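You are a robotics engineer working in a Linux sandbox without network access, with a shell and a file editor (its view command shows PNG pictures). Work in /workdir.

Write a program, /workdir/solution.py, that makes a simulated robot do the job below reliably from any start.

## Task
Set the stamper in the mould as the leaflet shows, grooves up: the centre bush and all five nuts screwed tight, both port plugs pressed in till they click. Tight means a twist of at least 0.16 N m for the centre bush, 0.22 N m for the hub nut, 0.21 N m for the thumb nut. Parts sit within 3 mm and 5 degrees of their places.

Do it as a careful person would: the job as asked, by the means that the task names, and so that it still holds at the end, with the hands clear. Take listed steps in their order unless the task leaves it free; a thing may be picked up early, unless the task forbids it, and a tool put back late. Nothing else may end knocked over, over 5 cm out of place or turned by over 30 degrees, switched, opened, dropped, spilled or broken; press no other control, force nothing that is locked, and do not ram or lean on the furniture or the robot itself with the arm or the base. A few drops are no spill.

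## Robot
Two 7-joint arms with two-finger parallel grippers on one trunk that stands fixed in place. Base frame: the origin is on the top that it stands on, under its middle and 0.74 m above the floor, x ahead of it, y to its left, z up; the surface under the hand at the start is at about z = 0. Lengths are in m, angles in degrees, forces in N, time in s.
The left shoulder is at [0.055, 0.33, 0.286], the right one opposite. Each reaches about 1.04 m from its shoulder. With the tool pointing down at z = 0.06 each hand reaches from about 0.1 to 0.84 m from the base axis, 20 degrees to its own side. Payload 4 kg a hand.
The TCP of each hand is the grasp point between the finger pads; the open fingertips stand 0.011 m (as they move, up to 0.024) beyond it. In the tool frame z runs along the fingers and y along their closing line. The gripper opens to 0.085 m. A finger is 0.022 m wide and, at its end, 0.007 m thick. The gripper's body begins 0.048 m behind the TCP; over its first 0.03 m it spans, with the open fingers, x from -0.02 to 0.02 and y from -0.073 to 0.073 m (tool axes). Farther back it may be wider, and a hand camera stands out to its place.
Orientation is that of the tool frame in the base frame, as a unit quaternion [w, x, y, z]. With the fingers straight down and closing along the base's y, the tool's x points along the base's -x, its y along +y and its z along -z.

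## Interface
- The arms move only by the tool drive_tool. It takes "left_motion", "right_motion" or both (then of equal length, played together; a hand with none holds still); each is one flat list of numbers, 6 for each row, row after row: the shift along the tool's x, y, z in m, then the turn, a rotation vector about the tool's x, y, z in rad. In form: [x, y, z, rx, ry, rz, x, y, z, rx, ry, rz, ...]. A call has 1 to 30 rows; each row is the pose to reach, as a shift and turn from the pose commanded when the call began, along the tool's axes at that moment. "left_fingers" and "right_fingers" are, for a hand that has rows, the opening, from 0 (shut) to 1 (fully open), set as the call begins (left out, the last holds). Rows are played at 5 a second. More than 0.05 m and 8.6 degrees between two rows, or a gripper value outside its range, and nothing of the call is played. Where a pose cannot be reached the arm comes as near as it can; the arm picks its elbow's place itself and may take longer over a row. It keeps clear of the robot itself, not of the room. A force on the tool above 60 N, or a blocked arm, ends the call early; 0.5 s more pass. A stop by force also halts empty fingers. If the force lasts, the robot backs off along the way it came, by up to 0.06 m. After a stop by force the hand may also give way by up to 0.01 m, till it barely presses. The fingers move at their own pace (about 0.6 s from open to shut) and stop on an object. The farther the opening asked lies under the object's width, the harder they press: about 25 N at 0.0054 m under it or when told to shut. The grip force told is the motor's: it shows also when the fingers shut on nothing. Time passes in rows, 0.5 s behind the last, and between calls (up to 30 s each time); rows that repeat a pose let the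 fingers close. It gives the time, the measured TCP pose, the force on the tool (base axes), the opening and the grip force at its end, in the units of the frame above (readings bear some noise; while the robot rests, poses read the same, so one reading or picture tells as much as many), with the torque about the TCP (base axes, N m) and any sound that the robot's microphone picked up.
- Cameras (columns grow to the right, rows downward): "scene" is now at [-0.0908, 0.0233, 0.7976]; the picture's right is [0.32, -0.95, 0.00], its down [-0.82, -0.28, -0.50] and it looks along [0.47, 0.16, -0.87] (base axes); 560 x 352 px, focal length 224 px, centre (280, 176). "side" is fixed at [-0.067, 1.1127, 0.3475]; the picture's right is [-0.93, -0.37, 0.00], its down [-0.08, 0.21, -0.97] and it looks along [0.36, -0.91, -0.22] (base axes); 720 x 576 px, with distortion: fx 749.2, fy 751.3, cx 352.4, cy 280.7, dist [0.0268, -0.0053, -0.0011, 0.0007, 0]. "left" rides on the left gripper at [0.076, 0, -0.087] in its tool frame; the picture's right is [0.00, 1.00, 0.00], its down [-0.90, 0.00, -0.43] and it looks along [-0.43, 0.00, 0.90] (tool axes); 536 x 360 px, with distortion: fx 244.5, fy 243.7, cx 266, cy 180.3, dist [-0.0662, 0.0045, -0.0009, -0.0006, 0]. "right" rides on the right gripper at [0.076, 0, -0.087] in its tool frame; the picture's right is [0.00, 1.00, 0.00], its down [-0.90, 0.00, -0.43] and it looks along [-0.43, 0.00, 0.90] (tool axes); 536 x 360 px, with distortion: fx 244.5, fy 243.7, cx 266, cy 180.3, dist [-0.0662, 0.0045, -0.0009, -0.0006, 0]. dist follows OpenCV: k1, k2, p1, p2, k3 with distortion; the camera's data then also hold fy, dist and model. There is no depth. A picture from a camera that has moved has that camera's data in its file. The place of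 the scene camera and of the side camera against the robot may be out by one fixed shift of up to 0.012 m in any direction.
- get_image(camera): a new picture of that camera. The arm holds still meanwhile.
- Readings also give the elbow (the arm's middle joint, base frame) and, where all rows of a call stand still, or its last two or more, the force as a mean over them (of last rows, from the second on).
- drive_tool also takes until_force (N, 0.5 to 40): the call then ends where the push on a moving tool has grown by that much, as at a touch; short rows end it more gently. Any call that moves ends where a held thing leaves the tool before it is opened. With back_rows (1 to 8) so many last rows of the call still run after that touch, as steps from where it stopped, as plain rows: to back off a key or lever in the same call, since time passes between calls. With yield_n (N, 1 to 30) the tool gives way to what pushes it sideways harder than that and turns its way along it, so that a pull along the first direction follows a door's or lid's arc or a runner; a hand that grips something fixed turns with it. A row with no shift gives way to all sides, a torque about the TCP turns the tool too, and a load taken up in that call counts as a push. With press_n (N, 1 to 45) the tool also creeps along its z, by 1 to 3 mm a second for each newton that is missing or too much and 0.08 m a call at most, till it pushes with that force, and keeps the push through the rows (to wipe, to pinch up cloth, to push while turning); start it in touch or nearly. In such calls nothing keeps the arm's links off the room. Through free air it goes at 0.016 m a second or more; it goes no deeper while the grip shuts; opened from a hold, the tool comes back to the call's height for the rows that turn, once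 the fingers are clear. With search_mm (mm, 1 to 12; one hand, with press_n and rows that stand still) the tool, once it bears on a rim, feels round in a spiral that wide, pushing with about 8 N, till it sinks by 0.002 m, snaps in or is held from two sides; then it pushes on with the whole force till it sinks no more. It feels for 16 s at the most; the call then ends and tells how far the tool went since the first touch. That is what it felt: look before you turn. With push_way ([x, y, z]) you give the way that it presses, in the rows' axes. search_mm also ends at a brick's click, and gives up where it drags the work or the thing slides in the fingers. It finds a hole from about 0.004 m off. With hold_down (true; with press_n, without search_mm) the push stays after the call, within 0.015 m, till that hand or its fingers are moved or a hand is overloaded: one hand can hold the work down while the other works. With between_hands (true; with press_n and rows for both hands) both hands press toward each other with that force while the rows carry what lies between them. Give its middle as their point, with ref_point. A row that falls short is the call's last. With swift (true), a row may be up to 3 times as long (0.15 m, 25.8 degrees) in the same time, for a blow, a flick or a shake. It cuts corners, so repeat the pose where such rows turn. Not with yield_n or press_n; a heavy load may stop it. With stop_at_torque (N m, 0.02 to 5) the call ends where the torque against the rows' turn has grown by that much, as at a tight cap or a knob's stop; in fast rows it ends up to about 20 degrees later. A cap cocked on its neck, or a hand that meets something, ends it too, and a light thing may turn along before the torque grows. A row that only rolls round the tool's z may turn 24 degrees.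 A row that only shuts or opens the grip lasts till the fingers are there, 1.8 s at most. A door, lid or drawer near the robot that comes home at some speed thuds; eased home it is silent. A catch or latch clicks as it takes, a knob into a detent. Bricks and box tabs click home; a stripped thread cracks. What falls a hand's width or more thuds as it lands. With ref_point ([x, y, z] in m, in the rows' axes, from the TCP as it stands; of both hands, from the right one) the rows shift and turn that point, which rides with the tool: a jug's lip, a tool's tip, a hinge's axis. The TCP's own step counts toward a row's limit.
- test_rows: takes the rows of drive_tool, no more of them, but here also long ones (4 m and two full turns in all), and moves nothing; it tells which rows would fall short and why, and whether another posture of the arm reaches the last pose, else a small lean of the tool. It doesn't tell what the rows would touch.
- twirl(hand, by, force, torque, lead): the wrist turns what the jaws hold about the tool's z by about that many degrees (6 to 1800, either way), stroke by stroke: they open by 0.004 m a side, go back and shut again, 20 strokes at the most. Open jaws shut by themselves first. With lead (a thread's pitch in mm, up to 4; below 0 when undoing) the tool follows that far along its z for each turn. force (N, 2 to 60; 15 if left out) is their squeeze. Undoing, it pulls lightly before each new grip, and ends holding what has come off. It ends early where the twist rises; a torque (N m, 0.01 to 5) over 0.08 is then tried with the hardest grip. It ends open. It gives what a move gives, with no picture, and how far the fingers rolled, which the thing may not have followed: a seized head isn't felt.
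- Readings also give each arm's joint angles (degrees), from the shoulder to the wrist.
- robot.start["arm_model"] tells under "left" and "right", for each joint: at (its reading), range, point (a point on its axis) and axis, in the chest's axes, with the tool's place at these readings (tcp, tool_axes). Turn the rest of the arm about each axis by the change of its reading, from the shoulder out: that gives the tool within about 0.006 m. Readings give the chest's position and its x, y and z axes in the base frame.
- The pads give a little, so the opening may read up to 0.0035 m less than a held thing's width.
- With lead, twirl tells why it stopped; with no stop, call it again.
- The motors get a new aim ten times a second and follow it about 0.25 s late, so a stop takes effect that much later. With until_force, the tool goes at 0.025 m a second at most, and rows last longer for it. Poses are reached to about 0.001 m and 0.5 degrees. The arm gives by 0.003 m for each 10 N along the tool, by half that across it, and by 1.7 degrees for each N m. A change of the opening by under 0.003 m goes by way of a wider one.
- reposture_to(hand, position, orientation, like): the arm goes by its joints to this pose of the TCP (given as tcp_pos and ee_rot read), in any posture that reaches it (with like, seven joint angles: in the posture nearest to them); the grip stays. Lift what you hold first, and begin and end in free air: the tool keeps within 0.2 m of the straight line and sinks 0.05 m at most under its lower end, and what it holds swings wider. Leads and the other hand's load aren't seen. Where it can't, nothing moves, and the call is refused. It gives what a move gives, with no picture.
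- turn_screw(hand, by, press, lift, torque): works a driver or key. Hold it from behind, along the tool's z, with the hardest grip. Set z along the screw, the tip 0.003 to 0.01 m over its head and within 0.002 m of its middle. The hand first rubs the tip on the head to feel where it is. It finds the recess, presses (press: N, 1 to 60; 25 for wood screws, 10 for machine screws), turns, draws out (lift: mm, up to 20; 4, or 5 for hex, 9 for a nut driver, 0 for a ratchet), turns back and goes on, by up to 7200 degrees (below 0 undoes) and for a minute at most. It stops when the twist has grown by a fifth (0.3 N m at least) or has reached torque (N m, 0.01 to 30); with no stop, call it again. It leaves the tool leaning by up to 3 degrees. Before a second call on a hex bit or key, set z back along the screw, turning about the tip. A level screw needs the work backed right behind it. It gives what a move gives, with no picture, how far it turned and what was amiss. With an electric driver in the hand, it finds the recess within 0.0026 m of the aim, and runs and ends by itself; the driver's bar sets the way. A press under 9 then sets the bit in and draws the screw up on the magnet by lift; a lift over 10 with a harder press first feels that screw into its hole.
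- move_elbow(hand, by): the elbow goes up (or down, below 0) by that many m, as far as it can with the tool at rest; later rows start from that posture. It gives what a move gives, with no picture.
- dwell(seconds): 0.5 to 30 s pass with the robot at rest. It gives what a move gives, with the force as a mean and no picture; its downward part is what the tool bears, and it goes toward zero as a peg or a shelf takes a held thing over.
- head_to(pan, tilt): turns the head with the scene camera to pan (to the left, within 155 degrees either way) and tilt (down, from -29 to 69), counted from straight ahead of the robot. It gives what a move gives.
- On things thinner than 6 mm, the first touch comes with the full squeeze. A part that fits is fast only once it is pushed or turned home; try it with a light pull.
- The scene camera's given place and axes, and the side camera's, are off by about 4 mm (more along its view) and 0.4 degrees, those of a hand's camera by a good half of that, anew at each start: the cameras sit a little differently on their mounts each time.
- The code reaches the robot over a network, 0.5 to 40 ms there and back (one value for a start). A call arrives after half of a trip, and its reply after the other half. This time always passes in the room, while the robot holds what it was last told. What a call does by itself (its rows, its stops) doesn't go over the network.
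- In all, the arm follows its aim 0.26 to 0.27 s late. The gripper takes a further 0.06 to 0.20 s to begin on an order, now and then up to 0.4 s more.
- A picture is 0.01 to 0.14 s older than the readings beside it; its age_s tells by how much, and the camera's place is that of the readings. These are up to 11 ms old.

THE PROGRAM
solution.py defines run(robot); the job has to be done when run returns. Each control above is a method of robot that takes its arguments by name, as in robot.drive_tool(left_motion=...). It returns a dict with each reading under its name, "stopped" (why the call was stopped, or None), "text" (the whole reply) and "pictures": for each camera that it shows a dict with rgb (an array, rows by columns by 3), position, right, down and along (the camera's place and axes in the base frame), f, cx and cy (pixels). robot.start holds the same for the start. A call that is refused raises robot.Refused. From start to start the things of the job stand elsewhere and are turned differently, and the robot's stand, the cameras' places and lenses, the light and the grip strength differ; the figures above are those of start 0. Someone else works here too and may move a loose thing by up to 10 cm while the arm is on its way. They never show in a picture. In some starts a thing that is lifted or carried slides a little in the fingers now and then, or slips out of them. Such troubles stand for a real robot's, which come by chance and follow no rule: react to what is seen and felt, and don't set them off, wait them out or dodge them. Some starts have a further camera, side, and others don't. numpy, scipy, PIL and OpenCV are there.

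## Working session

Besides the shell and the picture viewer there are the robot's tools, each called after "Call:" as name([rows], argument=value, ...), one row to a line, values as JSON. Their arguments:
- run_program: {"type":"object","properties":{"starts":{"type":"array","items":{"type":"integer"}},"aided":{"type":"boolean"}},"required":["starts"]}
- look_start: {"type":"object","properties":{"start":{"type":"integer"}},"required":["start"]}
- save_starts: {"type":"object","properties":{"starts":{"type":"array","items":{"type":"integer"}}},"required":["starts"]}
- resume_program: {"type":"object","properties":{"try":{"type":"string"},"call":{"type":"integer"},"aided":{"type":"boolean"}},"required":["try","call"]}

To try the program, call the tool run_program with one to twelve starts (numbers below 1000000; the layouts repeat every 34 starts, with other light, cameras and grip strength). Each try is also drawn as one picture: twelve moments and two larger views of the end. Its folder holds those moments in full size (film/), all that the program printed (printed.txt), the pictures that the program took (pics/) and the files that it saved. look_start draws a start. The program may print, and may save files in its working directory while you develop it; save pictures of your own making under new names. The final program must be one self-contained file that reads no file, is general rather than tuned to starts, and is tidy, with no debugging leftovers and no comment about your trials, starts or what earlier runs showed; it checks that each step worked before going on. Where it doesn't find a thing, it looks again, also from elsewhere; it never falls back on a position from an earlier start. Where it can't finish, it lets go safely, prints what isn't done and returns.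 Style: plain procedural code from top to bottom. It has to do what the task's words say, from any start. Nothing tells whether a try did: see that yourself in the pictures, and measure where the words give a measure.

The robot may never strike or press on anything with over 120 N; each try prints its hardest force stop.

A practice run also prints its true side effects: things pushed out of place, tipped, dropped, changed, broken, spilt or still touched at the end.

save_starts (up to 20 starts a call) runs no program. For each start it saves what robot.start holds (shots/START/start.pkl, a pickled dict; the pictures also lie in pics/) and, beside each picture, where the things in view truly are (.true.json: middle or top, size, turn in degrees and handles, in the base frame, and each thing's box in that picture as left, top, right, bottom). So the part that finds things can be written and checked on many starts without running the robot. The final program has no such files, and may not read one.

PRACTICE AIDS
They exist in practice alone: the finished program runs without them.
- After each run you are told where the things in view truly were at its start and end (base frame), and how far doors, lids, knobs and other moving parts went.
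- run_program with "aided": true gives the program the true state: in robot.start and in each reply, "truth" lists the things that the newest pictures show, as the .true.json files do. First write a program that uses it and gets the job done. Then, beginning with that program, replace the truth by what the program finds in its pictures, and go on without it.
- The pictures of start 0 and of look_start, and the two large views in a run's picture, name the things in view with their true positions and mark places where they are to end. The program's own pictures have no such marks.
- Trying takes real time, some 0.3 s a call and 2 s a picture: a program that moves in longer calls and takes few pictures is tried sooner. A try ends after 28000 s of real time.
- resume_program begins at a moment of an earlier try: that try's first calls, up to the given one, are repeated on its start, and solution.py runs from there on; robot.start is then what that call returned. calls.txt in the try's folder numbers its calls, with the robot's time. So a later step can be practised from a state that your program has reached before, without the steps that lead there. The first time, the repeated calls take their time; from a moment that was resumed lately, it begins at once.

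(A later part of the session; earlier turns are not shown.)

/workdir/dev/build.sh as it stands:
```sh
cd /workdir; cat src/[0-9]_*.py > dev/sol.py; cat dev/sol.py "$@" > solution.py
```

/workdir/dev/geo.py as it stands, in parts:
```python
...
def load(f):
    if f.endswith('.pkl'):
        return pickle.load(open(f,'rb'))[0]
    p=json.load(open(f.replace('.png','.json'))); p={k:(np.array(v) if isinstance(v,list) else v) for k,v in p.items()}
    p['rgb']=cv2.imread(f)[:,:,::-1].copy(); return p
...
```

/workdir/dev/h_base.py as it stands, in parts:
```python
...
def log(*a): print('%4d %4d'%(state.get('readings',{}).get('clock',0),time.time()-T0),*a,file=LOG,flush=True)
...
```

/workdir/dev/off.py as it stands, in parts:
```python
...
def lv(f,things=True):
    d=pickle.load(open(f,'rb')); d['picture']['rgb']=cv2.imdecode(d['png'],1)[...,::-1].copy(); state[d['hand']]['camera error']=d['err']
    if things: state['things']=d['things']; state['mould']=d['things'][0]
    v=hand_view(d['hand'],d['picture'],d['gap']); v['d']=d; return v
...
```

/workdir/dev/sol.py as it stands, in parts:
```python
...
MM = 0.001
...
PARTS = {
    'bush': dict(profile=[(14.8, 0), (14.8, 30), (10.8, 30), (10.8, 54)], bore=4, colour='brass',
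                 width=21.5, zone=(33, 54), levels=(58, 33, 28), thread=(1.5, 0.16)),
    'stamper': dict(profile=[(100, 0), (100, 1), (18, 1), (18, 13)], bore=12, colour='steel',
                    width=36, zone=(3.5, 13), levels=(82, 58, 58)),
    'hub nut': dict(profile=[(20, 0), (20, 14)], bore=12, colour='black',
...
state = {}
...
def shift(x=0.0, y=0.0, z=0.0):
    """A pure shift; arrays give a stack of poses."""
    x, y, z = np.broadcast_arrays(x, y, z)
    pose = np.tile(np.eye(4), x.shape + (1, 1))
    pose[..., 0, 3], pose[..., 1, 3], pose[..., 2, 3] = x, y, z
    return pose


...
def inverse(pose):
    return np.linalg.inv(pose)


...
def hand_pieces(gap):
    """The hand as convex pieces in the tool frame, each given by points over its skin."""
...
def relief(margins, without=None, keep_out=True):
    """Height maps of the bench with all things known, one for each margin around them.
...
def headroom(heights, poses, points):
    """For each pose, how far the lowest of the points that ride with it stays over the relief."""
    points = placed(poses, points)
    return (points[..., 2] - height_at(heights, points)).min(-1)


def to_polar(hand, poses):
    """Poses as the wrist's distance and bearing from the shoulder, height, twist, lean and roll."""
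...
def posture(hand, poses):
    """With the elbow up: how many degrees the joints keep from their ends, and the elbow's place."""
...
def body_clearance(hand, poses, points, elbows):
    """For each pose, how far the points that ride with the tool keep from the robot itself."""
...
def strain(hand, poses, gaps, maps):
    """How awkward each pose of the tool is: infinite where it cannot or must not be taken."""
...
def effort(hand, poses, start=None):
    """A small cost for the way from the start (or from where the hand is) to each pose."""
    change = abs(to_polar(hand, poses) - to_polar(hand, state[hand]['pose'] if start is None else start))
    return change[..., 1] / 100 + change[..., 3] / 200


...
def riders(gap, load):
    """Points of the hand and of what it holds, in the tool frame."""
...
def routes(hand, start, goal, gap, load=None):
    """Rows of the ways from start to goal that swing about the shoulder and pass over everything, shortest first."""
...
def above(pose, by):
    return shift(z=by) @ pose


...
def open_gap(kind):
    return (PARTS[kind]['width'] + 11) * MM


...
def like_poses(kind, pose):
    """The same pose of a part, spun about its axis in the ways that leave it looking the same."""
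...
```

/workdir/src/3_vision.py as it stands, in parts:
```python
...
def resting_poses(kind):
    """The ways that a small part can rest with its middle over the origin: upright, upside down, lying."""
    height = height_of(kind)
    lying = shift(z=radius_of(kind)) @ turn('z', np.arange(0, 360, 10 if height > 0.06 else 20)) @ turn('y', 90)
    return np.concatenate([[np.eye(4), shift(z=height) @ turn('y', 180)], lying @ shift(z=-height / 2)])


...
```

Call:
run_program(starts=[6,9,15,20,2,5], aided=true)

```text
start 6: the program ran to its end; ended at 983 s after 430 calls; force stops 0; side effects: md plug red is still touched; picture: runs/020_start6/film.png
truly, at the start (base frame, m): guide pillar middle [0.245, 0.617, 0.053], turned 76.0 degrees; guide pillar middle [0.231, 0.558, 0.053], turned 76.0 degrees; nickel stamper middle [0.446, 0.587, 0.051], turned 100.0 degrees; centre pin middle [0.217, 0.5, 0.042], turned 76.0 degrees; clamp ring middle [0.406, -0.068, 0.031], turned -94.0 degrees; spacer sleeve middle [0.185, 0.58, 0.042], turned 76.0 degrees; spacer sleeve middle [0.173, 0.531, 0.042], turned 76.0 degrees; spacer sleeve middle [0.162, 0.483, 0.042], turned 76.0 degrees; spacer sleeve middle [0.15, 0.434, 0.042], turned 76.0 degrees; centre bush middle [0.203, 0.432, 0.053], turned 76.0 degrees; hub nut middle [0.179, -0.021, 0.033], turned 99.0 degrees; thumb nut middle [0.12, 0.021, 0.034], turned 99.0 degrees; thumb nut middle [0.127, -0.029, 0.034], turned 99.0 degrees; thumb nut middle [0.135, -0.078, 0.034], turned 99.0 degrees; thumb nut middle [0.142, -0.128, 0.034], turned 99.0 degrees; red port plug middle [0.141, -0.254, 0.017], turned 139.0 degrees
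truly, at the end (base frame, m): guide pillar middle [0.444, 0.365, 0.055], turned 41.0 degrees; guide pillar middle [0.444, 0.094, 0.055], turned -21.0 degrees; nickel stamper middle [0.359, 0.23, 0.065], turned 44.0 degrees; centre pin middle [0.359, 0.23, 0.066], turned 23.0 degrees; clamp ring middle [0.359, 0.231, 0.065], turned 0.0 degrees; spacer sleeve middle [0.278, 0.312, 0.044], turned 40.0 degrees; spacer sleeve middle [0.442, 0.148, 0.044], turned -23.0 degrees; spacer sleeve middle [0.277, 0.149, 0.044], turned 56.0 degrees; spacer sleeve middle [0.441, 0.312, 0.044], turned 110.0 degrees; centre bush middle [0.359, 0.23, 0.055], turned 30.0 degrees; hub nut middle [0.359, 0.23, 0.078], turned 110.0 degrees; thumb nut middle [0.441, 0.312, 0.079], turned 72.0 degrees; thumb nut middle [0.277, 0.148, 0.087], turned 141.0 degrees; thumb nut middle [0.441, 0.148, 0.087], turned 161.0 degrees; thumb nut middle [0.277, 0.312, 0.087], turned 169.0 degrees; red port plug middle [-0.015, 0.739, 0.228], turned -139.0 degrees
Stopped: there is nowhere to put the red plug.
Not done: red plug, blue plug.

start 9: the program ran to its end; ended at 1066 s after 510 calls; force stops 0; side effects: none; picture: runs/020_start9/film.png
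truly, at the start (base frame, m): guide pillar middle [0.184, 0.636, 0.053], turned 97.0 degrees; guide pillar middle [0.191, 0.577, 0.053], turned 97.0 degrees; nickel stamper middle [0.375, 0.582, 0.051], turned 98.0 degrees; centre pin middle [0.199, 0.517, 0.042], turned 97.0 degrees; clamp ring middle [0.433, -0.091, 0.031], turned -97.0 degrees; spacer sleeve middle [0.14, 0.58, 0.042], turned 97.0 degrees; spacer sleeve middle [0.146, 0.531, 0.042], turned 97.0 degrees; spacer sleeve middle [0.153, 0.481, 0.042], turned 97.0 degrees; spacer sleeve middle [0.159, 0.431, 0.042], turned 97.0 degrees; centre bush middle [0.209, 0.448, 0.053], turned 97.0 degrees; hub nut middle [0.169, 0.043, 0.033], turned 108.0 degrees; thumb nut middle [0.104, 0.074, 0.034], turned 108.0 degrees; thumb nut middle [0.12, 0.026, 0.034], turned 108.0 degrees; thumb nut middle [0.135, -0.021, 0.034], turned 108.0 degrees; thumb nut middle [0.151, -0.069, 0.034], turned 108.0 degrees; red port plug middle [0.144, -0.18, 0.017], turned -92.0 degrees
truly, at the end (base frame, m): guide pillar middle [0.444, 0.365, 0.055], turned 50.0 degrees; guide pillar middle [0.444, 0.095, 0.055], turned -20.0 degrees; nickel stamper middle [0.36, 0.23, 0.065], turned 38.0 degrees; centre pin middle [0.359, 0.23, 0.066], turned 31.0 degrees; clamp ring middle [0.359, 0.231, 0.065], turned -90.0 degrees; spacer sleeve middle [0.276, 0.312, 0.044], turned 50.0 degrees; spacer sleeve middle [0.441, 0.147, 0.044], turned 0.0 degrees; spacer sleeve middle [0.277, 0.148, 0.044], turned 69.0 degrees; spacer sleeve middle [0.44, 0.312, 0.044], turned 110.0 degrees; centre bush middle [0.359, 0.23, 0.055], turned 49.0 degrees; hub nut middle [0.359, 0.23, 0.078], turned 110.0 degrees; thumb nut middle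 [0.441, 0.312, 0.079], turned 151.0 degrees; thumb nut middle [0.277, 0.148, 0.087], turned 110.0 degrees; thumb nut middle [0.441, 0.148, 0.087], turned 160.0 degrees; thumb nut middle [0.277, 0.312, 0.087], turned 160.0 degrees; red port plug middle [0.314, 0.365, 0.031], turned 57.0 degrees
The stamper is set.

start 15: the program ran to its end; ended at 825 s after 449 calls; force stops 0; side effects: none; picture: runs/020_start15/film.png
truly, at the start (base frame, m): guide pillar middle [0.289, 0.224, 0.053], turned 63.0 degrees; guide pillar middle [0.263, 0.171, 0.053], turned 63.0 degrees; nickel stamper middle [0.482, 0.173, 0.051], turned 86.0 degrees; centre pin middle [0.236, 0.117, 0.042], turned 63.0 degrees; clamp ring middle [0.49, -0.51, 0.031], turned -87.0 degrees; spacer sleeve middle [0.222, 0.202, 0.042], turned 63.0 degrees; spacer sleeve middle [0.2, 0.158, 0.042], turned 63.0 degrees; spacer sleeve middle [0.177, 0.113, 0.042], turned 63.0 degrees; spacer sleeve middle [0.155, 0.068, 0.042], turned 63.0 degrees; centre bush middle [0.25, 0.251, 0.053], turned 128.0 degrees; hub nut middle [0.288, -0.476, 0.033], turned -92.0 degrees; thumb nut middle [0.238, -0.402, 0.034], turned 85.0 degrees; thumb nut middle [0.233, -0.452, 0.034], turned 85.0 degrees; thumb nut middle [0.229, -0.502, 0.034], turned 85.0 degrees; thumb nut middle [0.224, -0.552, 0.034], turned 85.0 degrees; red port plug middle [0.355, -0.369, 0.011], turned -176.0 degrees
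truly, at the end (base frame, m): guide pillar middle [0.289, 0.224, 0.053], turned 63.0 degrees; guide pillar middle [0.263, 0.171, 0.053], turned 63.0 degrees; nickel stamper middle [0.36, -0.17, 0.065], turned 45.0 degrees; centre pin middle [0.359, -0.17, 0.066], turned 39.0 degrees; clamp ring middle [0.48, -0.519, 0.031], turned -84.0 degrees; spacer sleeve middle [0.277, -0.088, 0.044], turned 25.0 degrees; spacer sleeve middle [0.442, -0.252, 0.044], turned 108.0 degrees; spacer sleeve middle [0.277, -0.253, 0.044], turned 14.0 degrees; spacer sleeve middle [0.441, -0.088, 0.044], turned 59.0 degrees; centre bush middle [0.359, -0.17, 0.055], turned 101.0 degrees; hub nut middle [0.359, -0.17, 0.078], turned -67.0 degrees; thumb nut middle [0.238, -0.402, 0.034], turned 85.0 degrees; thumb nut middle [0.233, -0.452, 0.034], turned 85.0 degrees; thumb nut middle [0.229, -0.502, 0.034], turned 85.0 degrees; thumb nut middle [0.224, -0.552, 0.034], turned 85.0 degrees; red port plug middle [0.355, -0.369, 0.011], turned -176.0 degrees
Stopped: there is nowhere to put the ring.
Not done: ring, thumb nut, thumb nut, thumb nut, thumb nut, pillar, pillar, red plug, blue plug.

start 20: the program ran to its end; ended at 1014 s after 476 calls; force stops 0; side effects: none; picture: runs/020_start20/film.png
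truly, at the start (base frame, m): guide pillar middle [0.244, 0.678, 0.053], turned 105.0 degrees; guide pillar middle [0.259, 0.62, 0.053], turned 105.0 degrees; nickel stamper middle [0.456, 0.525, 0.051], turned 91.0 degrees; centre pin middle [0.274, 0.562, 0.042], turned 105.0 degrees; clamp ring middle [0.377, -0.061, 0.031], turned -101.0 degrees; spacer sleeve middle [0.208, 0.617, 0.042], turned 105.0 degrees; spacer sleeve middle [0.221, 0.569, 0.042], turned 105.0 degrees; spacer sleeve middle [0.234, 0.52, 0.042], turned 105.0 degrees; spacer sleeve middle [0.247, 0.472, 0.042], turned 105.0 degrees; centre bush middle [0.28, 0.506, 0.053], turned -151.0 degrees; hub nut middle [0.172, -0.037, 0.033], turned 95.0 degrees; thumb nut middle [0.116, 0.009, 0.034], turned 95.0 degrees; thumb nut middle [0.12, -0.041, 0.034], turned 95.0 degrees; thumb nut middle [0.124, -0.091, 0.034], turned 95.0 degrees; thumb nut middle [0.128, -0.141, 0.034], turned 95.0 degrees; red port plug middle [0.105, -0.228, 0.028], turned -173.0 degrees
truly, at the end (base frame, m): guide pillar middle [0.445, 0.365, 0.055], turned 60.0 degrees; guide pillar middle [0.445, 0.095, 0.055], turned -10.0 degrees; nickel stamper middle [0.359, 0.229, 0.065], turned 60.0 degrees; centre pin middle [0.359, 0.23, 0.066], turned 37.0 degrees; clamp ring middle [0.36, 0.231, 0.065], turned -90.0 degrees; spacer sleeve middle [0.277, 0.312, 0.044], turned 35.0 degrees; spacer sleeve middle [0.441, 0.148, 0.044], turned 10.0 degrees; spacer sleeve middle [0.277, 0.148, 0.044], turned 55.0 degrees; spacer sleeve middle [0.442, 0.312, 0.044], turned 155.0 degrees; centre bush middle [0.359, 0.23, 0.055], turned 144.0 degrees; hub nut middle [0.359, 0.23, 0.078], turned 113.0 degrees; thumb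 nut middle [0.441, 0.312, 0.079], turned 131.0 degrees; thumb nut middle [0.277, 0.148, 0.087], turned 121.0 degrees; thumb nut middle [0.441, 0.148, 0.087], turned 152.0 degrees; thumb nut middle [0.277, 0.312, 0.087], turned 172.0 degrees; red port plug middle [0.091, -0.265, 0.011], turned 158.0 degrees
The stamper is set.

start 2: the program ran to its end; ended at 1031 s after 479 calls; force stops 0; side effects: none; picture: runs/020_start2/film.png
truly, at the start (base frame, m): guide pillar middle [0.202, 0.264, 0.053], turned 112.0 degrees; guide pillar middle [0.224, 0.208, 0.053], turned 112.0 degrees; nickel stamper middle [0.484, 0.18, 0.051], turned 86.0 degrees; centre pin middle [0.246, 0.152, 0.042], turned 112.0 degrees; clamp ring middle [0.476, -0.513, 0.031], turned -89.0 degrees; spacer sleeve middle [0.173, 0.199, 0.042], turned 112.0 degrees; spacer sleeve middle [0.192, 0.152, 0.042], turned 112.0 degrees; spacer sleeve middle [0.21, 0.106, 0.042], turned 112.0 degrees; spacer sleeve middle [0.229, 0.059, 0.042], turned 112.0 degrees; centre bush middle [0.273, 0.088, 0.053], turned 112.0 degrees; hub nut middle [0.292, -0.436, 0.033], turned 91.0 degrees; thumb nut middle [0.239, -0.387, 0.034], turned 91.0 degrees; thumb nut middle [0.24, -0.437, 0.034], turned 91.0 degrees; thumb nut middle [0.241, -0.487, 0.034], turned 91.0 degrees; thumb nut middle [0.242, -0.537, 0.034], turned 91.0 degrees; red port plug middle [0.414, -0.345, 0.017], turned -42.0 degrees
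truly, at the end (base frame, m): guide pillar middle [0.445, -0.035, 0.055], turned 89.0 degrees; guide pillar middle [0.444, -0.305, 0.055], turned 40.0 degrees; nickel stamper middle [0.359, -0.17, 0.065], turned 46.0 degrees; centre pin middle [0.359, -0.17, 0.066], turned 83.0 degrees; clamp ring middle [0.36, -0.17, 0.065], turned 0.0 degrees; spacer sleeve middle [0.442, -0.252, 0.044], turned 10.0 degrees; spacer sleeve middle [0.278, -0.252, 0.044], turned 61.0 degrees; spacer sleeve middle [0.442, -0.087, 0.044], turned 90.0 degrees; centre bush middle [0.359, -0.17, 0.055], turned 103.0 degrees; hub nut middle [0.359, -0.17, 0.078], turned 104.0 degrees; thumb nut middle [0.441, -0.088, 0.079], turned 112.0 degrees; thumb nut middle [0.277, -0.252, 0.087], turned 140.0 degrees; thumb nut middle [0.441, -0.252, 0.087], turned 147.0 degrees; thumb nut middle [0.277, -0.088, 0.087], turned -173.0 degrees; red port plug middle [0.314, -0.035, 0.031], turned -32.0 degrees; blue port plug middle [0.314, -0.305, 0.031], turned -95.0 degrees
The stamper is set.

start 5: the program ran to its end; ended at 1137 s after 545 calls; force stops 0; side effects: none; picture: runs/020_start5/film.png
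truly, at the start (base frame, m): guide pillar middle [0.28, 0.499, 0.053], turned 82.0 degrees; guide pillar middle [0.272, 0.44, 0.053], turned 82.0 degrees; nickel stamper middle [0.471, 0.432, 0.051], turned 93.0 degrees; centre pin middle [0.264, 0.381, 0.042], turned 82.0 degrees; clamp ring middle [0.448, -0.21, 0.031], turned -87.0 degrees; spacer sleeve middle [0.224, 0.457, 0.042], turned 82.0 degrees; spacer sleeve middle [0.217, 0.407, 0.042], turned 82.0 degrees; spacer sleeve middle [0.21, 0.358, 0.042], turned 82.0 degrees; spacer sleeve middle [0.203, 0.308, 0.042], turned 82.0 degrees; centre bush middle [0.256, 0.311, 0.053], turned 82.0 degrees; hub nut middle [0.241, -0.361, 0.033], turned 58.0 degrees; thumb nut middle [0.232, -0.151, 0.034], turned 93.0 degrees; thumb nut middle [0.235, -0.201, 0.034], turned 93.0 degrees; thumb nut middle [0.237, -0.251, 0.034], turned 93.0 degrees; thumb nut middle [0.24, -0.301, 0.034], turned 93.0 degrees; red port plug middle [0.189, -0.154, 0.017], turned -129.0 degrees
truly, at the end (base frame, m): guide pillar middle [0.444, 0.215, 0.055], turned -18.0 degrees; guide pillar middle [0.444, -0.055, 0.055], turned 9.0 degrees; nickel stamper middle [0.359, 0.08, 0.065], turned 43.0 degrees; centre pin middle [0.359, 0.08, 0.066], turned 29.0 degrees; clamp ring middle [0.359, 0.08, 0.065], turned -90.0 degrees; spacer sleeve middle [0.263, 0.391, 0.034], turned -155.0 degrees; spacer sleeve middle [0.441, -0.002, 0.044], turned -29.0 degrees; spacer sleeve middle [0.277, -0.001, 0.044], turned 106.0 degrees; spacer sleeve middle [0.441, 0.162, 0.044], turned -71.0 degrees; centre bush middle [0.359, 0.08, 0.055], turned 50.0 degrees; hub nut middle [0.359, 0.08, 0.078], turned 56.0 degrees; thumb nut middle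 [0.441, 0.162, 0.079], turned 113.0 degrees; thumb nut middle [0.277, -0.002, 0.086], turned 82.0 degrees; thumb nut middle [0.441, -0.002, 0.087], turned 140.0 degrees; thumb nut middle [0.277, 0.162, 0.087], turned 144.0 degrees; red port plug middle [0.314, 0.215, 0.031], turned -49.0 degrees
The stamper is set.
```

```bash
cd /workdir; cat > dev/S <<'E'
#!/bin/sh
# summary of a run number
for d in /workdir/runs/$1_start*; do echo "== $(basename $d): $(grep -E '=====' $d/log.txt | awk '{printf "%s@%s ",substr($4,1,3),$1}') end@$(tail -1 $d/log.txt | cut -c1-10)"; grep -E 'FAILED|Error|REFUSED| seek [a-z]|heard: [^s]|left the tool|put -> F|pick_up -> F|press_home -> F|screw_tight -> F|60 N|blocked' $d/log.txt | sed -E 's/  +/ /g' | cut -c1-${3:-120} | head -${2:-8}; done
E
chmod +x dev/S; dev/S 020
```

```text
== 020_start15: bus@120 sta@282 hub@302 pin@448 sle@482 sle@503 sle@524 sle@689 rin@755  end@ 825 1018 
 533 693 ! #254 stopped in row 13 (right hand): the held thing left the tool =M
 536 693 put -> False
 539 695 seek sleeve
 648 835 seek sleeve
 697 889 ! #355 stopped in row 3 (left hand): the held thing left the tool =M
 702 891 pick_up -> False p=[223.7 199.9 137.7] F=[0.6 0.4 0. ] M=[-2. 2. 2.] gap=28.9 g=0.0
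 702 891 seek sleeve
 773 965 ! #410 stopped in row 5 (right hand): the held thing left the tool =M
== 020_start2: bus@126 sta@289 hub@309 pin@449 sle@484 sle@505 sle@526 sle@549 rin@580 thu@601 thu@818 thu@838 thu@863 pil@881 pil@907 red@928 blu@981  end@1031 1277 
 928 1172 seek red plug
 981 1223 seek blue plug
== 020_start20: bus@111 sta@271 hub@297 pin@431 sle@466 sle@486 sle@507 sle@529 rin@551 thu@570 thu@791 thu@809 thu@834 pil@853 pil@884 red@906 blu@923  end@1014 1262 
 906 1149 seek red plug
 923 1180 FAILED no hand can get at the red plug
 923 1180 seek blue plug
== 020_start5: bus@122 sta@286 hub@305 pin@437 sle@477 sle@518 sle@546 sle@569 rin@620 thu@645 thu@881 thu@898 thu@914 pil@933 pil@972 red@996 blu@1050  end@1137 1293 
 587 715 ! #281 stopped in row 8 (left hand): the held thing left the tool =M
 589 715 put -> False
 592 717 seek sleeve
 620 752 FAILED no hand can get at the sleeve
 996 1163 seek red plug
1050 1218 seek blue plug
== 020_start6: bus@98 sta@259 hub@278 pin@414 sle@468 sle@489 sle@511 sle@534 rin@556 thu@577 thu@809 thu@827 thu@845 pil@872 pil@907 red@929  end@ 982 1241 
 929 1175 seek red plug
 962 1209 put -> False
 962 1215 put -> False
 962 1217 put -> False
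 962 1219 put -> False
 962 1222 put -> False
 962 1224 put -> False
 962 1224 FAILED there is nowhere to put the red plug
== 020_start9: bus@110 sta@268 hub@287 pin@440 sle@475 sle@532 sle@559 sle@581 rin@606 thu@627 thu@850 thu@867 thu@885 pil@903 pil@927 red@949 blu@1006  end@1065 1289 
 483 652 put -> False
 493 664 seek sleeve
 949 1178 seek red plug
1006 1235 seek blue plug
```

```bash
cd /workdir; cat > dev/T <<'E'
#!/bin/sh
# usage: dev/T run t0 t1 [file=log] [width]: log lines between sim times
if [ "${4:-log}" = log ]; then c=1; else c=2; fi
awk -v a=$2 -v b=$3 -v c=$c '$c>=a && $c<=b' /workdir/runs/$1/${4:-log}.txt | sed -E 's/row [0-9, ]+\(/(/; s/\(1 is at the shoulder\)//; s/  +/ /g; s/\[ /[/g; s/, /,/g' | awk '/test:|OOR/{if(++n>2)next} !/test:|OOR/{n=0} 1' | cut -c1-${5:-170} | head -${6:-45}
E
chmod +x dev/T; dev/T 020_start15 524 826; dev/T 020_start15 766 776 rd 200
```

```text
 524 678 put -> True
 524 679 glance #245 0.82 c=[276.7 -252.1 43.2] tilt 0/0 err=[-0.3 0.9 -0.8] 
 524 679 ===== sleeve (82,-82)
 527 682 reach_for -> right [74.1 0.1 -14.1 0. -0. ]
 527 683 pick_up #248 0.98 c=[199.8 157.9 41.5] tilt 0/0 err=[-0.2 -0.1 -0.5] 
 533 689 measure_grip #252 0.87 c=[201.3 158.3 71.4] tilt 0/1 err=[-0.7 0.3 0.4] d=[0.1 -0. -0. ] 0.2deg
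 533 689 pick_up -> True p=[200.7 158.2 91.8] F=[-0.4 0.1 0. ] M=[1. -1. 1.] gap=18.2 g=22.4
 533 693 ! #254 stopped in (right hand): the held thing left the tool =M
 536 693 put -> False
 536 693 let_go foot=99.2 p=[433.5 -145.8 134.6] F=[0.3 -1. -0.4] M=[12. 9. 1.] gap=0.1 g=17.0
 539 695 seek sleeve
 546 704 scan -> 4 views
 546 707 find_trays -> ['[221.8 147. 0. ] tilt 0.0 yaw 63.4','[253.5 -503.7 0. ] tilt 0.0 yaw 84.7']
 546 711 sweep_part -> sleeve #269 c=[372.4 -169.9 89.4] tilt 83/0 err=[-68.6 -81.9 45.4] 0.37/83/0 0.36/90/9 0.33/83/1 0.31/89/172 0.28/86/161
 569 731 scan -> 9 views
 569 736 find_trays -> ['[221.8 147. 0. ] tilt 0.0 yaw 63.4','[253.5 -503.7 0. ] tilt 0.0 yaw 84.7']
 569 750 sweep_part -> sleeve #284 c=[382.3 33.1 8.5] tilt 89/90 err=[-0.7 1.1 0.5] 0.94/89/0 0.94/89/0 0.94/89/0 0.94/89/0 0.94/89/0
 601 777 sweep_part -> sleeve #296 c=[382.3 32.9 8.2] tilt 89/90 err=[-0.7 0.9 0.2] 0.90/89/0 0.90/89/0 0.89/89/0 0.89/89/0 0.89/89/0
 601 777 examine -> True c=[382.3 32.9 8.2] tilt 89/90 err=[-0.7 0.9 0.2]
 601 777 seek -> True
 601 777 reach_for -> None
 601 778 reach_for -> None
 601 778 reach_for -> None
 601 779 reach_for -> None
 601 780 reach_for -> None
 625 802 reach_for -> left [-50.3 0. -29.6 -19.4 -0. ]
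 625 803 pick_up #305 0.85 c=[382.1 32.3 8.2] tilt 89/90 err=[-0.9 0.3 0.2] 
 630 809 measure_grip #309 0.70 c=[383.1 32.7 39.3] tilt 90/90 err=[-0.9 -0.3 0.3] d=[-0.2 0. 0. ] 0.4deg
 630 809 pick_up -> True p=[385.3 17.6 58.1] F=[0.1 0.8 0. ] M=[-1. -4. 1.] gap=16.9 g=21.1
 642 829 measure_grip #315 0.82 c=[179.7 -148.8 28.1] tilt 0/180 err=[-0.3 0.2 0.1] d=[0. 0. 0.2] 0.4deg
 645 832 let_go foot=-0.2 p=[159.3 -149.7 30.9] F=[0. 0.9 4.8] M=[5. -10. -2.] gap=16.9 g=21.9
 648 835 put -> True
 648 835 seek sleeve
 662 851 sweep_part -> sleeve #331 c=[179.2 -149.5 15.5] tilt 0/180 err=[-0.8 0.5 -0.5] 0.93/0/0 0.93/0/0 0.92/0/0 0.92/0/0 0.35/90/9
 662 851 examine -> True c=[179.2 -149.5 15.5] tilt 0/180 err=[-0.8 0.5 -0.5]
 662 851 seek -> True
 671 858 reach_for -> left [-76.1 0. -3.9 0.1 0.2]
 671 858 pick_up #337 0.90 c=[178.9 -149.4 15.5] tilt 0/180 err=[-1.1 0.6 -0.5] 
 677 864 measure_grip #341 0.93 c=[179.7 -148.9 46. ] tilt 0/180 err=[-0.3 0.1 -0. ] d=[-0. 0. 0.] 0.0deg
 677 864 pick_up -> True p=[179.3 -148.7 66.4] F=[1.1 -1.3 0.4] M=[1. 2. -1.] gap=17.9 g=21.4
 680 869 measure_grip #344 0.83 c=[440.5 -250.6 110.9] tilt 0/180 err=[-1.5 0.4 -0.1] d=[-0.2 -0. 0.3] 0.3deg
 686 876 let_go foot=27.5 p=[440.6 -251.5 64.1] F=[-0.6 1.1 3.4] M=[6. 10. -1.] gap=16.9 g=21.5
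 689 878 put -> True
 689 879 glance #349 0.69 c=[440.5 -250.9 42.9] tilt 0/180 err=[-1.5 1.1 -1.1] 
 689 879 ===== sleeve (-82,82)
403 768.5 drive_ r travel<reach_for p [494.3,-605.6,85.7] F [0.1,-0.7,0.0] M [0.01,-0.01,0.01] gap 29.6 J [-46,44,-23,89,21,52,19] 
405 771.1 drive_ r lower<pick_up p [495.9,-607.0,50.7] F [0.3,0.3,0.7] M [0.01,-0.01,-0.02] gap 29.6 J [-45,47,-22,90,22,48,18] 
406 772.2 drive_ r set_fingers<pick_up p [495.9,-606.9,50.7] F [0.2,-0.3,-0.6] M [0.06,-0.08,0.06] gap 17.6 J [-45,47,-22,90,22,47,18] 
407 773.9 drive_ r glide<rise<rise p [495.9,-607.3,80.3] F [-0.8,0.2,-2.9] M [-0.23,-0.04,-0.02] gap 18.4 J [-46,45,-24,89,22,51,18] 
410 775.4 drive_ r travel<go_to_best<carry_over p [498.0,-608.1,188.6] F [1.5,0.9,8.4] M [-0.04,0.11,-0.02] gap 0.1 J [-48,36,-26,82,17,64,22] stopped in (right hand): the held 
```

```bash
cd /workdir; dev/T 020_start15 755 826; dev/T 020_start15 795 826 rd 180 | tail -12; echo; dev/T 020_start9 475 532 | head -14;  dev/T 020_start9 480 494 rd
```

```text
 755 945 put -> True
 755 946 glance #397 0.87 c=[275.9 -87.7 42.5] tilt 0/0 err=[-1.1 0.3 -1.5] 
 755 946 ===== ring (0,0)
 768 957 reach_for -> right [-32.5 0.1 35.6 0.1 0.1]
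 768 958 pick_up #404 1.02 c=[490.2 -509.6 31.1] tilt 0/0 err=[0.2 0.4 0.1] 
 773 963 measure_grip #408 0.51 c=[490.1 -509.4 57.4] tilt 1/10 err=[-0.9 2.6 14.4] d=[0.1 -0.7 2.5] 1.0deg
 773 963 pick_up -> True p=[495.2 -606.5 80.5] F=[-0.8 0.2 -2.9] M=[-23. -4. -2.] gap=18.4 g=22.1
 773 965 ! #410 stopped in (right hand): the held thing left the tool =M
 775 966 put -> False
 775 966 let_go foot=159.2 p=[497.3 -607.3 188.8] F=[1.5 0.9 8.4] M=[-4. 11. -2.] gap=0.1 g=17.7
 778 968 seek ring
 787 978 scan -> 4 views
 787 981 find_trays -> ['[221.6 146.6 0. ] tilt 0.0 yaw 63.2','[253.4 -503.6 0. ] tilt 0.0 yaw 84.7']
 787 982 sweep_part -> ring #425 c=[488.9 -520. 31.2] tilt 0/0 err=[-0.1 -0. 0.2] 1.06/0/0 1.06/0/0 1.06/0/0 1.06/0/0 1.06/0/0
 805 997 sweep_part -> ring #435 c=[489.1 -519.9 31.1] tilt 0/0 err=[0.1 0.1 0.1] 1.08/0/0 1.08/0/0 1.08/0/0 1.08/0/0 1.08/0/0
 805 997 examine -> True c=[489.1 -519.9 31.1] tilt 0/0 err=[0.1 0.1 0.1]
 805 997 seek -> True
 809 1000 reach_for -> right [-30.3 0.1 -56.9 0. -0. ]
 809 1001 pick_up #438 0.94 c=[489.1 -520.1 31.1] tilt 0/0 err=[0.1 -0.1 0.1] 
 815 1007 measure_grip #442 0.57 c=[487.2 -517.3 64.2] tilt 4/8 err=[2.2 0.7 20.2] d=[-2.6 -1.1 -5.6] 4.0deg
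 815 1007 pick_up -> True p=[389.2 -521.9 80. ] F=[0. 0.1 -2. ] M=[-3. 17. -4.] gap=18.3 g=21.7
 815 1007 put -> False
 815 1008 put -> False
 815 1008 put -> False
 815 1008 put -> False
 815 1008 put -> False
 815 1008 put -> False
 815 1008 put -> False
 815 1008 FAILED there is nowhere to put the ring
 815 1011 ! #444 stopped in (right hand): the held thing left the tool =M
 825 1018 {'get_image': (123,81),'reposture_to': (18,36),'test_rows': (86,39),'drive_tool': (218,450),'twirl': (4,208)}
430 797.6 drive_ r travel<go_to_best<look_at p [507.5,-483.4,181.1] F [-0.1,0.0,0.4] M [0.02,-0.01,0.01] gap 85.0 J [-39,36,-38,89,28,67,54] 
433 801.4 drive_ r travel<go_to_best<look_at p [403.4,-454.5,179.9] F [0.0,0.3,0.1] M [-0.03,-0.06,0.04] gap 85.0 J [-34,23,-12,104,-2,62,-39] 
434 805.1 drive_ r travel<go_to_best<look_at p [419.3,-520.1,173.9] F [0.2,-0.7,0.5] M [0.03,0.03,0.02] gap 85.0 J [-23,16,14,118,-21,37,-128] 
437 809.7 drive_ r travel<reach_for p [389.5,-523.6,85.6] F [0.2,0.3,0.3] M [0.04,0.0,-0.01] gap 29.3 J [-33,30,-4,115,3,36,-60] 
439 812.3 drive_ r lower<pick_up p [388.8,-523.1,50.9] F [0.7,-0.2,0.4] M [0.01,-0.01,0.03] gap 29.3 J [-34,34,-4,117,5,30,-61] 
440 813.6 drive_ r set_fingers<pick_up p [388.9,-523.4,51.1] F [0.0,-1.6,0.4] M [-0.03,0.04,-0.04] gap 17.6 J [-34,34,-4,117,5,30,-61] 
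441 815.3 drive_ r glide<rise<rise p [389.9,-522.7,79.8] F [0.0,0.1,-2.0] M [-0.03,0.17,-0.04] gap 18.3 J [-34,30,-5,116,4,35,-60] 
444 817.8 drive_ r park<run<run p [393.9,-525.1,178.2] F [-0.2,-1.1,-0.3] M [0.02,-0.01,0.0] gap 0.3 J [-34,20,-4,109,2,52,-58] stopped in (right hand): the held 
446 819.1 drive_ r glide<rise<rise p [392.0,-525.9,216.5] F [0.2,0.1,0.5] M [-0.01,-0.01,0.0] gap 0.3 J [-34,16,-4,105,1,59,-58] 
447 821.0 drive_ r glide<park<run p [421.7,-542.2,215.1] F [0.1,1.0,-0.7] M [-0.01,-0.02,-0.01] gap 0.3 J [-34,21,-4,99,1,61,-58] 
449 825.4 drive_ r park<run<run p [-13.9,-744.3,250.2] F [-0.7,-0.1,-0.7] M [-0.02,0.02,0.01] gap 0.3 J [-90,18,14,96,-5,66,5] 

 475 642 press_home -> True clicks 0
 475 642 ===== sleeve (82,82)
 477 644 reach_for -> left [28.5 0.1 -18.5 -24. 0. ]
 477 645 pick_up #204 1.02 c=[158. 430.6 41.5] tilt 0/0 err=[-1. -0.4 -0.5] 
 483 652 measure_grip #208 0.95 c=[157.3 430.6 72.5] tilt 0/0 err=[-0.7 -0.4 -0.5] d=[0. 0. -0.2] 0.2deg
 483 652 pick_up -> True p=[162. 431.3 94. ] F=[0.8 0.1 -0.4] M=[-1. -2. 2.] gap=18.0 g=34.0
 483 652 put -> False
 487 658 measure_grip #211 1.03 c=[277.6 8.6 28.6] tilt 0/0 err=[0.6 -0.4 0.6] d=[0.5 -0. -0.7] 0.1deg
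 489 663 ! #213 stopped in (left hand): TOUCH
 491 663 let_go foot=0.5 p=[279.1 5.1 37.4] F=[0.5 -1.2 -0.4] M=[-3. 0. -1.] gap=18.0 g=33.9
 493 664 put -> True
 493 664 seek sleeve
 506 679 sweep_part -> sleeve #225 c=[278. 9.9 16. ] tilt 0/0 err=[-0. -1.1 0. ] 0.97/0/0 0.96/0/0 0.30/90/9 0.27/90/10 -0.08/85/24
 506 679 examine -> True c=[278. 9.9 16. ] tilt 0/0 err=[-0. -1.1 0. ]
205 480.6 drive_ l lower<pick_up p [163.3,432.4,63.6] F [-0.2,-0.4,-0.7] M [0.0,0.02,-0.03] gap 28.9 J [-15,29,18,141,1,33,22] 
206 481.6 drive_ l set_fingers<pick_up p [163.0,432.2,63.5] F [-0.5,0.5,0.8] M [-0.03,0.02,0.01] gap 18.0 J [-15,29,18,141,1,33,22] 
207 483.3 drive_ l glide<rise<rise p [162.1,432.2,94.2] F [0.8,0.1,-0.4] M [-0.01,-0.02,0.02] gap 18.0 J [-14,23,19,140,3,41,20] 
210 487.7 drive_ l travel<go_to_best<carry_over p [278.5,5.4,49.9] F [0.4,0.0,-1.2] M [-0.01,0.0,0.0] gap 18.0 J [54,48,-11,92,15,66,4] 
212 489.2 drive_ l lower<put p [279.1,6.6,41.1] F [0.3,-0.9,-1.1] M [0.0,-0.01,0.01] gap 18.0 J [54,49,-11,92,15,64,4] 
213 491.0 drive_ l lower<put p [279.2,6.0,37.6] F [0.5,-1.2,-0.4] M [-0.03,0.0,-0.01] gap 18.0 J [54,49,-11,92,15,64,4] stopped in (left hand): TOUCH
214 491.9 drive_ l set_fingers<let_go p [279.2,6.0,37.5] F [0.3,1.4,-1.1] M [-0.01,0.02,-0.02] gap 28.8 J [54,49,-11,92,15,64,4] 
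215 493.3 drive_ l glide<rise<rise p [278.8,5.9,81.4] F [-0.6,-0.3,0.2] M [-0.01,-0.03,0.03] gap 28.8 J [54,45,-12,91,14,69,5] 
```

```bash
cd /workdir; for s in 2 5 6 9 20; do echo == $s; awk '/===== ring/{f=1} /===== thumb/{f=0} f' runs/020_start$s/log.txt | grep -E 'measure|pick_up ->|let_go|SANK' | sed -E 's/  +/ /g' | cut -c1-130; t=$(grep '===== ring' runs/020_start$s/log.txt | awk '{print $1}'); dev/T 020_start$s $t $((t+22)) rd 140 | grep -E 'set_fingers<pick|carry_over'; done
```

```text
== 2
 589 771 measure_grip #274 0.83 c=[ 475.1 -510.8 55.8] tilt 3/3 err=[0.1 1.2 0.8] d=[ 0. -0.2 3.9] 2.3deg
 589 771 pick_up -> True p=[ 377.9 -513.1 81.4] F=[-0.2 0.1 -3.3] M=[ 2. 36. 1.] gap=17.7 g=39.6
 594 778 measure_grip #277 0.85 c=[ 359. -166.3 106.9] tilt 2/2 err=[-1. 0.7 -1.1] d=[0.5 0.4 3.7] 2.1deg
 599 786 let_go foot=59.0 p=[ 359. -268.2 86.8] F=[ 0.9 -0.3 -2.6] M=[-34. 13. 0.] gap=18.0 g=39.8
272 587.8 drive_ r set_fingers<pick_up p [379.6,-513.9,52.6] F [-1.0,-0.1,0.2] M [-0.01,-0.18,0.01] gap 17.7 J [-19,33,15,120,-16,29,-43] 
276 594.3 drive_ r travel<go_to_best<carry_over p [358.8,-265.1,132.3] F [-0.1,1.2,-3.1] M [-0.37,-0.02,-0.01] gap 18.0 J [8,16,-3,127,-2,37
== 5
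 634 765 measure_grip #314 0.86 c=[ 445.7 -209.7 58.6] tilt 1/1 err=[-0.3 0.3 -0.4] d=[-2.3 0.3 1.2] 1.5deg
 634 765 pick_up -> True p=[ 441.6 -113.1 81.9] F=[ 0.4 -0.5 -4.1] M=[39. 3. 3.] gap=17.7 g=43.3
 638 770 measure_grip #317 0.84 c=[359.1 78.8 108.4] tilt 1/1 err=[ 0.1 0.8 -0.6] d=[ 0.3 -0.1 1.8] 1.2deg
 643 777 let_go foot=59.1 p=[356.8 178.4 87.3] F=[ 0.1 -0.6 -2.9] M=[26. 11. 1.] gap=17.7 g=42.5
312 633.0 drive_ l set_fingers<pick_up p [441.1,-111.8,52.4] F [0.3,-0.2,0.5] M [-0.13,-0.28,0.12] gap 17.7 J [41,53,-16,74,16,55,-63] 
316 638.1 drive_ l travel<go_to_best<carry_over p [356.7,175.6,131.7] F [0.1,-1.5,-2.9] M [0.37,0.04,0.01] gap 17.7 J [10,20,-21,122,10,39,-
== 6
 565 751 measure_grip #267 0.82 c=[403.9 -69.1 57.4] tilt 2/2 err=[-1.1 -1.1 0.4] d=[0.4 0.5 2.6] 2.1deg
 565 751 pick_up -> True p=[307.3 -60.7 81.2] F=[-0.3 0.3 -4.1] M=[ 2. 34. -1.] gap=17.5 g=32.4
 570 757 measure_grip #270 0.83 c=[360.5 230. 108.4] tilt 1/1 err=[ 0.5 -1. -0.6] d=[0.5 0.2 2.2] 1.3deg
 575 764 let_go foot=58.9 p=[357.1 132.8 85.5] F=[ 0.1 0.1 -2.1] M=[-18. 15. -5.] gap=18.0 g=32.9
265 564.0 drive_ l set_fingers<pick_up p [308.7,-61.0,51.4] F [1.0,-0.1,-0.3] M [0.12,0.08,-0.04] gap 17.5 J [43,42,-22,102,23,40,17] 
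269 570.1 drive_ l travel<go_to_best<carry_over p [359.1,132.6,130.8] F [0.2,-1.1,-2.4] M [-0.36,-0.01,0.03] gap 18.0 J [33,22,-2,117,4,42,-
== 9
 616 807 measure_grip #301 0.88 c=[431.1 -92.2 54.8] tilt 3/3 err=[-0.9 -1.2 0.8] d=[-1. 0.1 5.8] 3.2deg
 616 807 pick_up -> True p=[ 419.9 -188.4 82.7] F=[ 0.4 -0.8 -4.1] M=[-32. 5. 0.] gap=18.1 g=34.2
 619 812 measure_grip #304 0.87 c=[358.5 228.7 106.5] tilt 2/1 err=[-0.5 -1.3 -0.5] d=[0.4 0.3 2.6] 1.5deg
 624 821 let_go foot=58.5 p=[357.2 131.2 87.7] F=[ 0.1 -1.3 -1.1] M=[-24. 15. 6.] gap=18.1 g=34.3
299 614.6 drive_ l set_fingers<pick_up p [420.5,-187.0,53.8] F [0.4,-0.8,-0.5] M [0.11,0.16,-0.07] gap 18.0 J [57,57,4,61,-4,62,-46] 
303 619.5 drive_ l travel<go_to_best<carry_over p [358.1,131.6,132.0] F [-0.3,-0.4,-3.0] M [-0.4,0.01,0.02] gap 18.1 J [42,22,8,116,-1,43,-3
== 20
 560 727 measure_grip #268 0.85 c=[378.1 -59.8 59.1] tilt 2/2 err=[-0.9 0.2 0.1] d=[-2. 0.2 2.9] 2.3deg
 560 727 pick_up -> True p=[473.6 -77.4 82.8] F=[-0.7 0.6 -3.4] M=[ -6. -33. -2.] gap=17.6 g=30.8
 563 733 measure_grip #271 0.91 c=[358.1 228.5 109.3] tilt 1/1 err=[-0.9 0.5 -0.7] d=[ 0.1 -0.2 2. ] 1.2deg
 568 740 let_go foot=58.9 p=[457.1 232.8 85.8] F=[-1.4 -1.3 -1.9] M=[ 8. -28. -2.] gap=18.2 g=31.0
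266 558.4 drive_ l set_fingers<pick_up p [473.3,-77.6,51.7] F [-0.2,-0.9,0.7] M [0.08,0.1,-0.02] gap 17.6 J [37,53,-15,75,15,55,45] 
270 563.5 drive_ l travel<go_to_best<carry_over p [456.6,230.4,131.2] F [0.6,-0.2,-4.0] M [-0.01,-0.34,0.01] gap 18.2 J [4,28,-14,106,9,48,6
```

```bash
cd /workdir; dev/T 020_start6 929 963 | head -12; dev/T 020_start6 945 965 rd | tail -7;  grep -h -o ' g=[0-9.]*' runs/014_start*/log.txt | sort -t= -k2 -n | awk -F= '$2>10{printf "%s ",$2}' | cut -c1-300
```

```text
 929 1174 put -> True
 929 1175 glance #407 0.65 c=[441.9 94.9 53.1] tilt 0/0 err=[-2.1 0.9 -1.9] 
 929 1175 ===== red plug (-45,135)
 929 1175 seek red plug
 936 1181 test: ['(row 12: the arm would meet the other arm; short by 0.009 m and 1.0 degrees; no clear posture reaches the last pose fro']
 936 1181 test: ['(row 12: the arm would meet the other arm; short by 0.009 m and 1.0 degrees; no clear posture reaches the last pose from he']
 946 1191 sweep_part -> red plug #421 c=[140.3 -254.9 17.6] tilt 177/180 err=[-0.7 -0.9 0.6] 0.90/177/0 0.90/177/0 0.49/88/25 0.48/93/24 0.45/94/26
 946 1191 examine -> True c=[140.3 -254.9 17.6] tilt 177/180 err=[-0.7 -0.9 0.6]
 946 1191 seek -> True
 946 1191 reach_for -> None
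 955 1201 reach_for -> left [-60.8 0. 73.5 -42.1 -2. ]
 955 1202 pick_up #424 0.91 c=[139.9 -255. 17.6] tilt 177/180 err=[-1.1 -1. 0.6] 
420 946.7 drive_ l travel<go_to_best<look_at p [160.8,-259.2,84.6] F [-0.9,0.1,0.7] M [0.0,-0.04,-0.01] gap 84.9 J [69,62,-3,50,-18,83,-51] 
423 955.7 drive_ l travel<reach_for p [156.6,-251.2,85.7] F [-0.3,-0.2,-1.0] M [-0.01,-0.01,0.02] gap 32.0 J [56,58,-9,70,-36,68,-55] 
425 959.3 drive_ l lower<pick_up p [155.6,-252.8,28.9] F [-0.5,0.0,0.2] M [-0.01,-0.01,0.02] gap 32.0 J [57,64,-8,70,-38,64,-51] 
426 960.2 drive_ l set_fingers<pick_up p [155.6,-252.8,28.7] F [0.4,0.9,0.7] M [-0.02,-0.02,0.01] gap 21.4 J [57,64,-8,70,-38,64,-51] 
427 962.0 drive_ l glide<rise<rise p [155.7,-252.7,58.9] F [0.2,0.2,-0.1] M [0.03,0.01,0.0] gap 21.4 J [57,61,-8,70,-37,66,-52] 
```

```bash
cd /workdir; sh dev/build.sh; cd dev; cat > t6.py <<'E'
from off import *
for f,kind,pl in (('020_start9/v0208','sleeve',(82,82)),('020_start6/v0428','red plug',None)):
    v=lv('/workdir/runs/'+f+'.pkl'); h=v['d']['hand']; L=v['d']['load']; state[h]['pose']=v['tool']
    pts=riders(PARTS[kind]['width']*MM,L); heights,=relief([.014],without=L)
    print(f,to_polar(h,v['tool']),'headroom',headroom(heights,v['tool'],pts))
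    P=shift(z=np.arange(0,.2,.03))@v['tool']; s,e=posture(h,P); print(s,body_clearance(h,P,pts,e)*1000)
    if pl:
        G=like_poses(kind,state['mould']['pose']@shift(.082,.082,.028))
    else: G=np.concatenate([like_poses(kind,r) for r in shift(.3,-.1,0)@resting_poses(kind)[2::2]])
    places=G@inverse(L['in hand']); c=strain(h,places,[PARTS[kind]['width']*MM,open_gap(kind)],relief([.002,.006,.012])); print(np.sort(c)[:8], headroom(relief([0])[0]*0,places[:2],np.vstack(hand_pieces(.022)))*1000)
    print([len(routes(h,v['tool'],above(places[i],.067),.018,L)) for i in np.argsort(c+effort(h,places))[:12]])
E
python3 t6.py; grep -h 'g=' ../runs/01[45]_start*/log.txt | grep -o 'g=[0-9.]*' | sort -t= -k2 -n | awk -F= '$2>10{printf "%s ",$2}' | cut -c1-300
```

```text
020_start9/v0208 [  0.26  28.22   0.09 -18.54 -24.15   0.14] headroom 0.02907838139307961
[ 3.53  5.6   8.15 11.11 14.45 18.11 22.07] [72.8 72.8 72.8 72.8 72.8 72.8 72.8]
[4.46 4.89  inf  inf  inf  inf  inf  inf] [38.9 38.9]
[3, 3, 3, 3, 3, 3, 3, 3, 3, 3, 3, 3]
020_start6/v0428 [  0.6  -60.78   0.06  73.58 -42.    -2.26] headroom 0.03201297826482582
[44.2  42.05 39.69 37.14 34.41 31.49 28.39] [45.93 45.93 45.93 45.93 45.93 45.93 45.93]
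[inf inf inf inf inf inf inf inf] [  -2.49 -264.97]
[0, 0, 1, 0, 0, 0, 0, 0, 0, 0, 2, 0]
10.8 31.4 34.3 34.5 34.5 34.6 34.6 34.7 34.7 34.7 34.7 34.7 34.8 35.0 35.0 35.1 35.1 35.1 35.2 35.3 35.3 35.3 35.4 35.4 35.5 39.4 39.4 39.7 39.8 39.8 40.0 40.0 40.1 40.1 40.1 40.2 40.4 43.2 43.4 43.4 43.5 43.5 43.6 43.7 43.8 
```

```bash
cd /workdir/dev; cat > mv.py <<'E'
# when did things move (other than the one being worked on)
import sys,glob,pickle,numpy as np
N={'bush':'centre bush','stamper':'nickel stamper','hub nut':'hub nut','pin':'centre pin','sleeve':'spacer sleeve','ring':'clamp ring','thumb nut':'thumb nut','pillar':'guide pillar','red plug':'red port plug','blue plug':'blue port plug'}
for run in sorted(glob.glob('/workdir/runs/'+sys.argv[1]+'*')):
    last={}; out=[]
    for f in sorted(glob.glob(run+'/v*.pkl')):
        d=pickle.load(open(f,'rb')); now={}
        for t in d['truth'] or []: now.setdefault(t['name'],[]).append((np.array(t['centre'])*1000,t['tilt']))
        for n,L in now.items():
            if n in last and len(L)==len(last[n]) and n!=N.get((d['tag'] or '').replace('extra ','')):
                for c,tl in L:
                    k=min(np.linalg.norm(c-a) for a,_ in last[n])
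                    if k>2.5: out.append(f"{f[-8:-4]}[{d['tag']}] {n} {k:.0f}mm->{c.astype(int).tolist()}/{tl}")
            last[n]=L
    print(run[14:],'; '.join(out)[:700])
E
python3 mv.py 020_
```

```text
020_start15 0130[stamper] centre bush 5mm->[359, -170, 55]/0; 0188[pin] hub nut 5mm->[359, -170, 78]/0; 0218[sleeve] centre pin 69mm->[359, -170, 66]/0
020_start2 0125[stamper] centre bush 5mm->[359, -170, 55]/0; 0178[pin] hub nut 5mm->[359, -170, 78]/0; 0208[sleeve] centre pin 68mm->[359, -170, 66]/0
020_start20 0121[stamper] centre bush 5mm->[359, 230, 55]/0; 0174[pin] hub nut 5mm->[359, 230, 78]/0; 0204[sleeve] centre pin 67mm->[359, 230, 66]/0; 0283[thumb nut] red port plug 43mm->[91, -265, 11]/90
020_start5 0130[stamper] centre bush 5mm->[359, 80, 55]/0; 0181[pin] hub nut 5mm->[359, 80, 78]/0; 0222[sleeve] centre pin 69mm->[359, 80, 66]/0
020_start6 0117[stamper] centre bush 5mm->[359, 230, 55]/0; 0171[pin] hub nut 5mm->[359, 230, 78]/0; 0203[sleeve] centre pin 67mm->[359, 230, 66]/0
020_start9 0121[stamper] centre bush 5mm->[359, 230, 55]/0; 0174[pin] hub nut 5mm->[359, 230, 78]/0; 0204[sleeve] centre pin 70mm->[359, 230, 66]/0; 0472[blue plug] red port plug 5mm->[314, 365, 31]/0
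```

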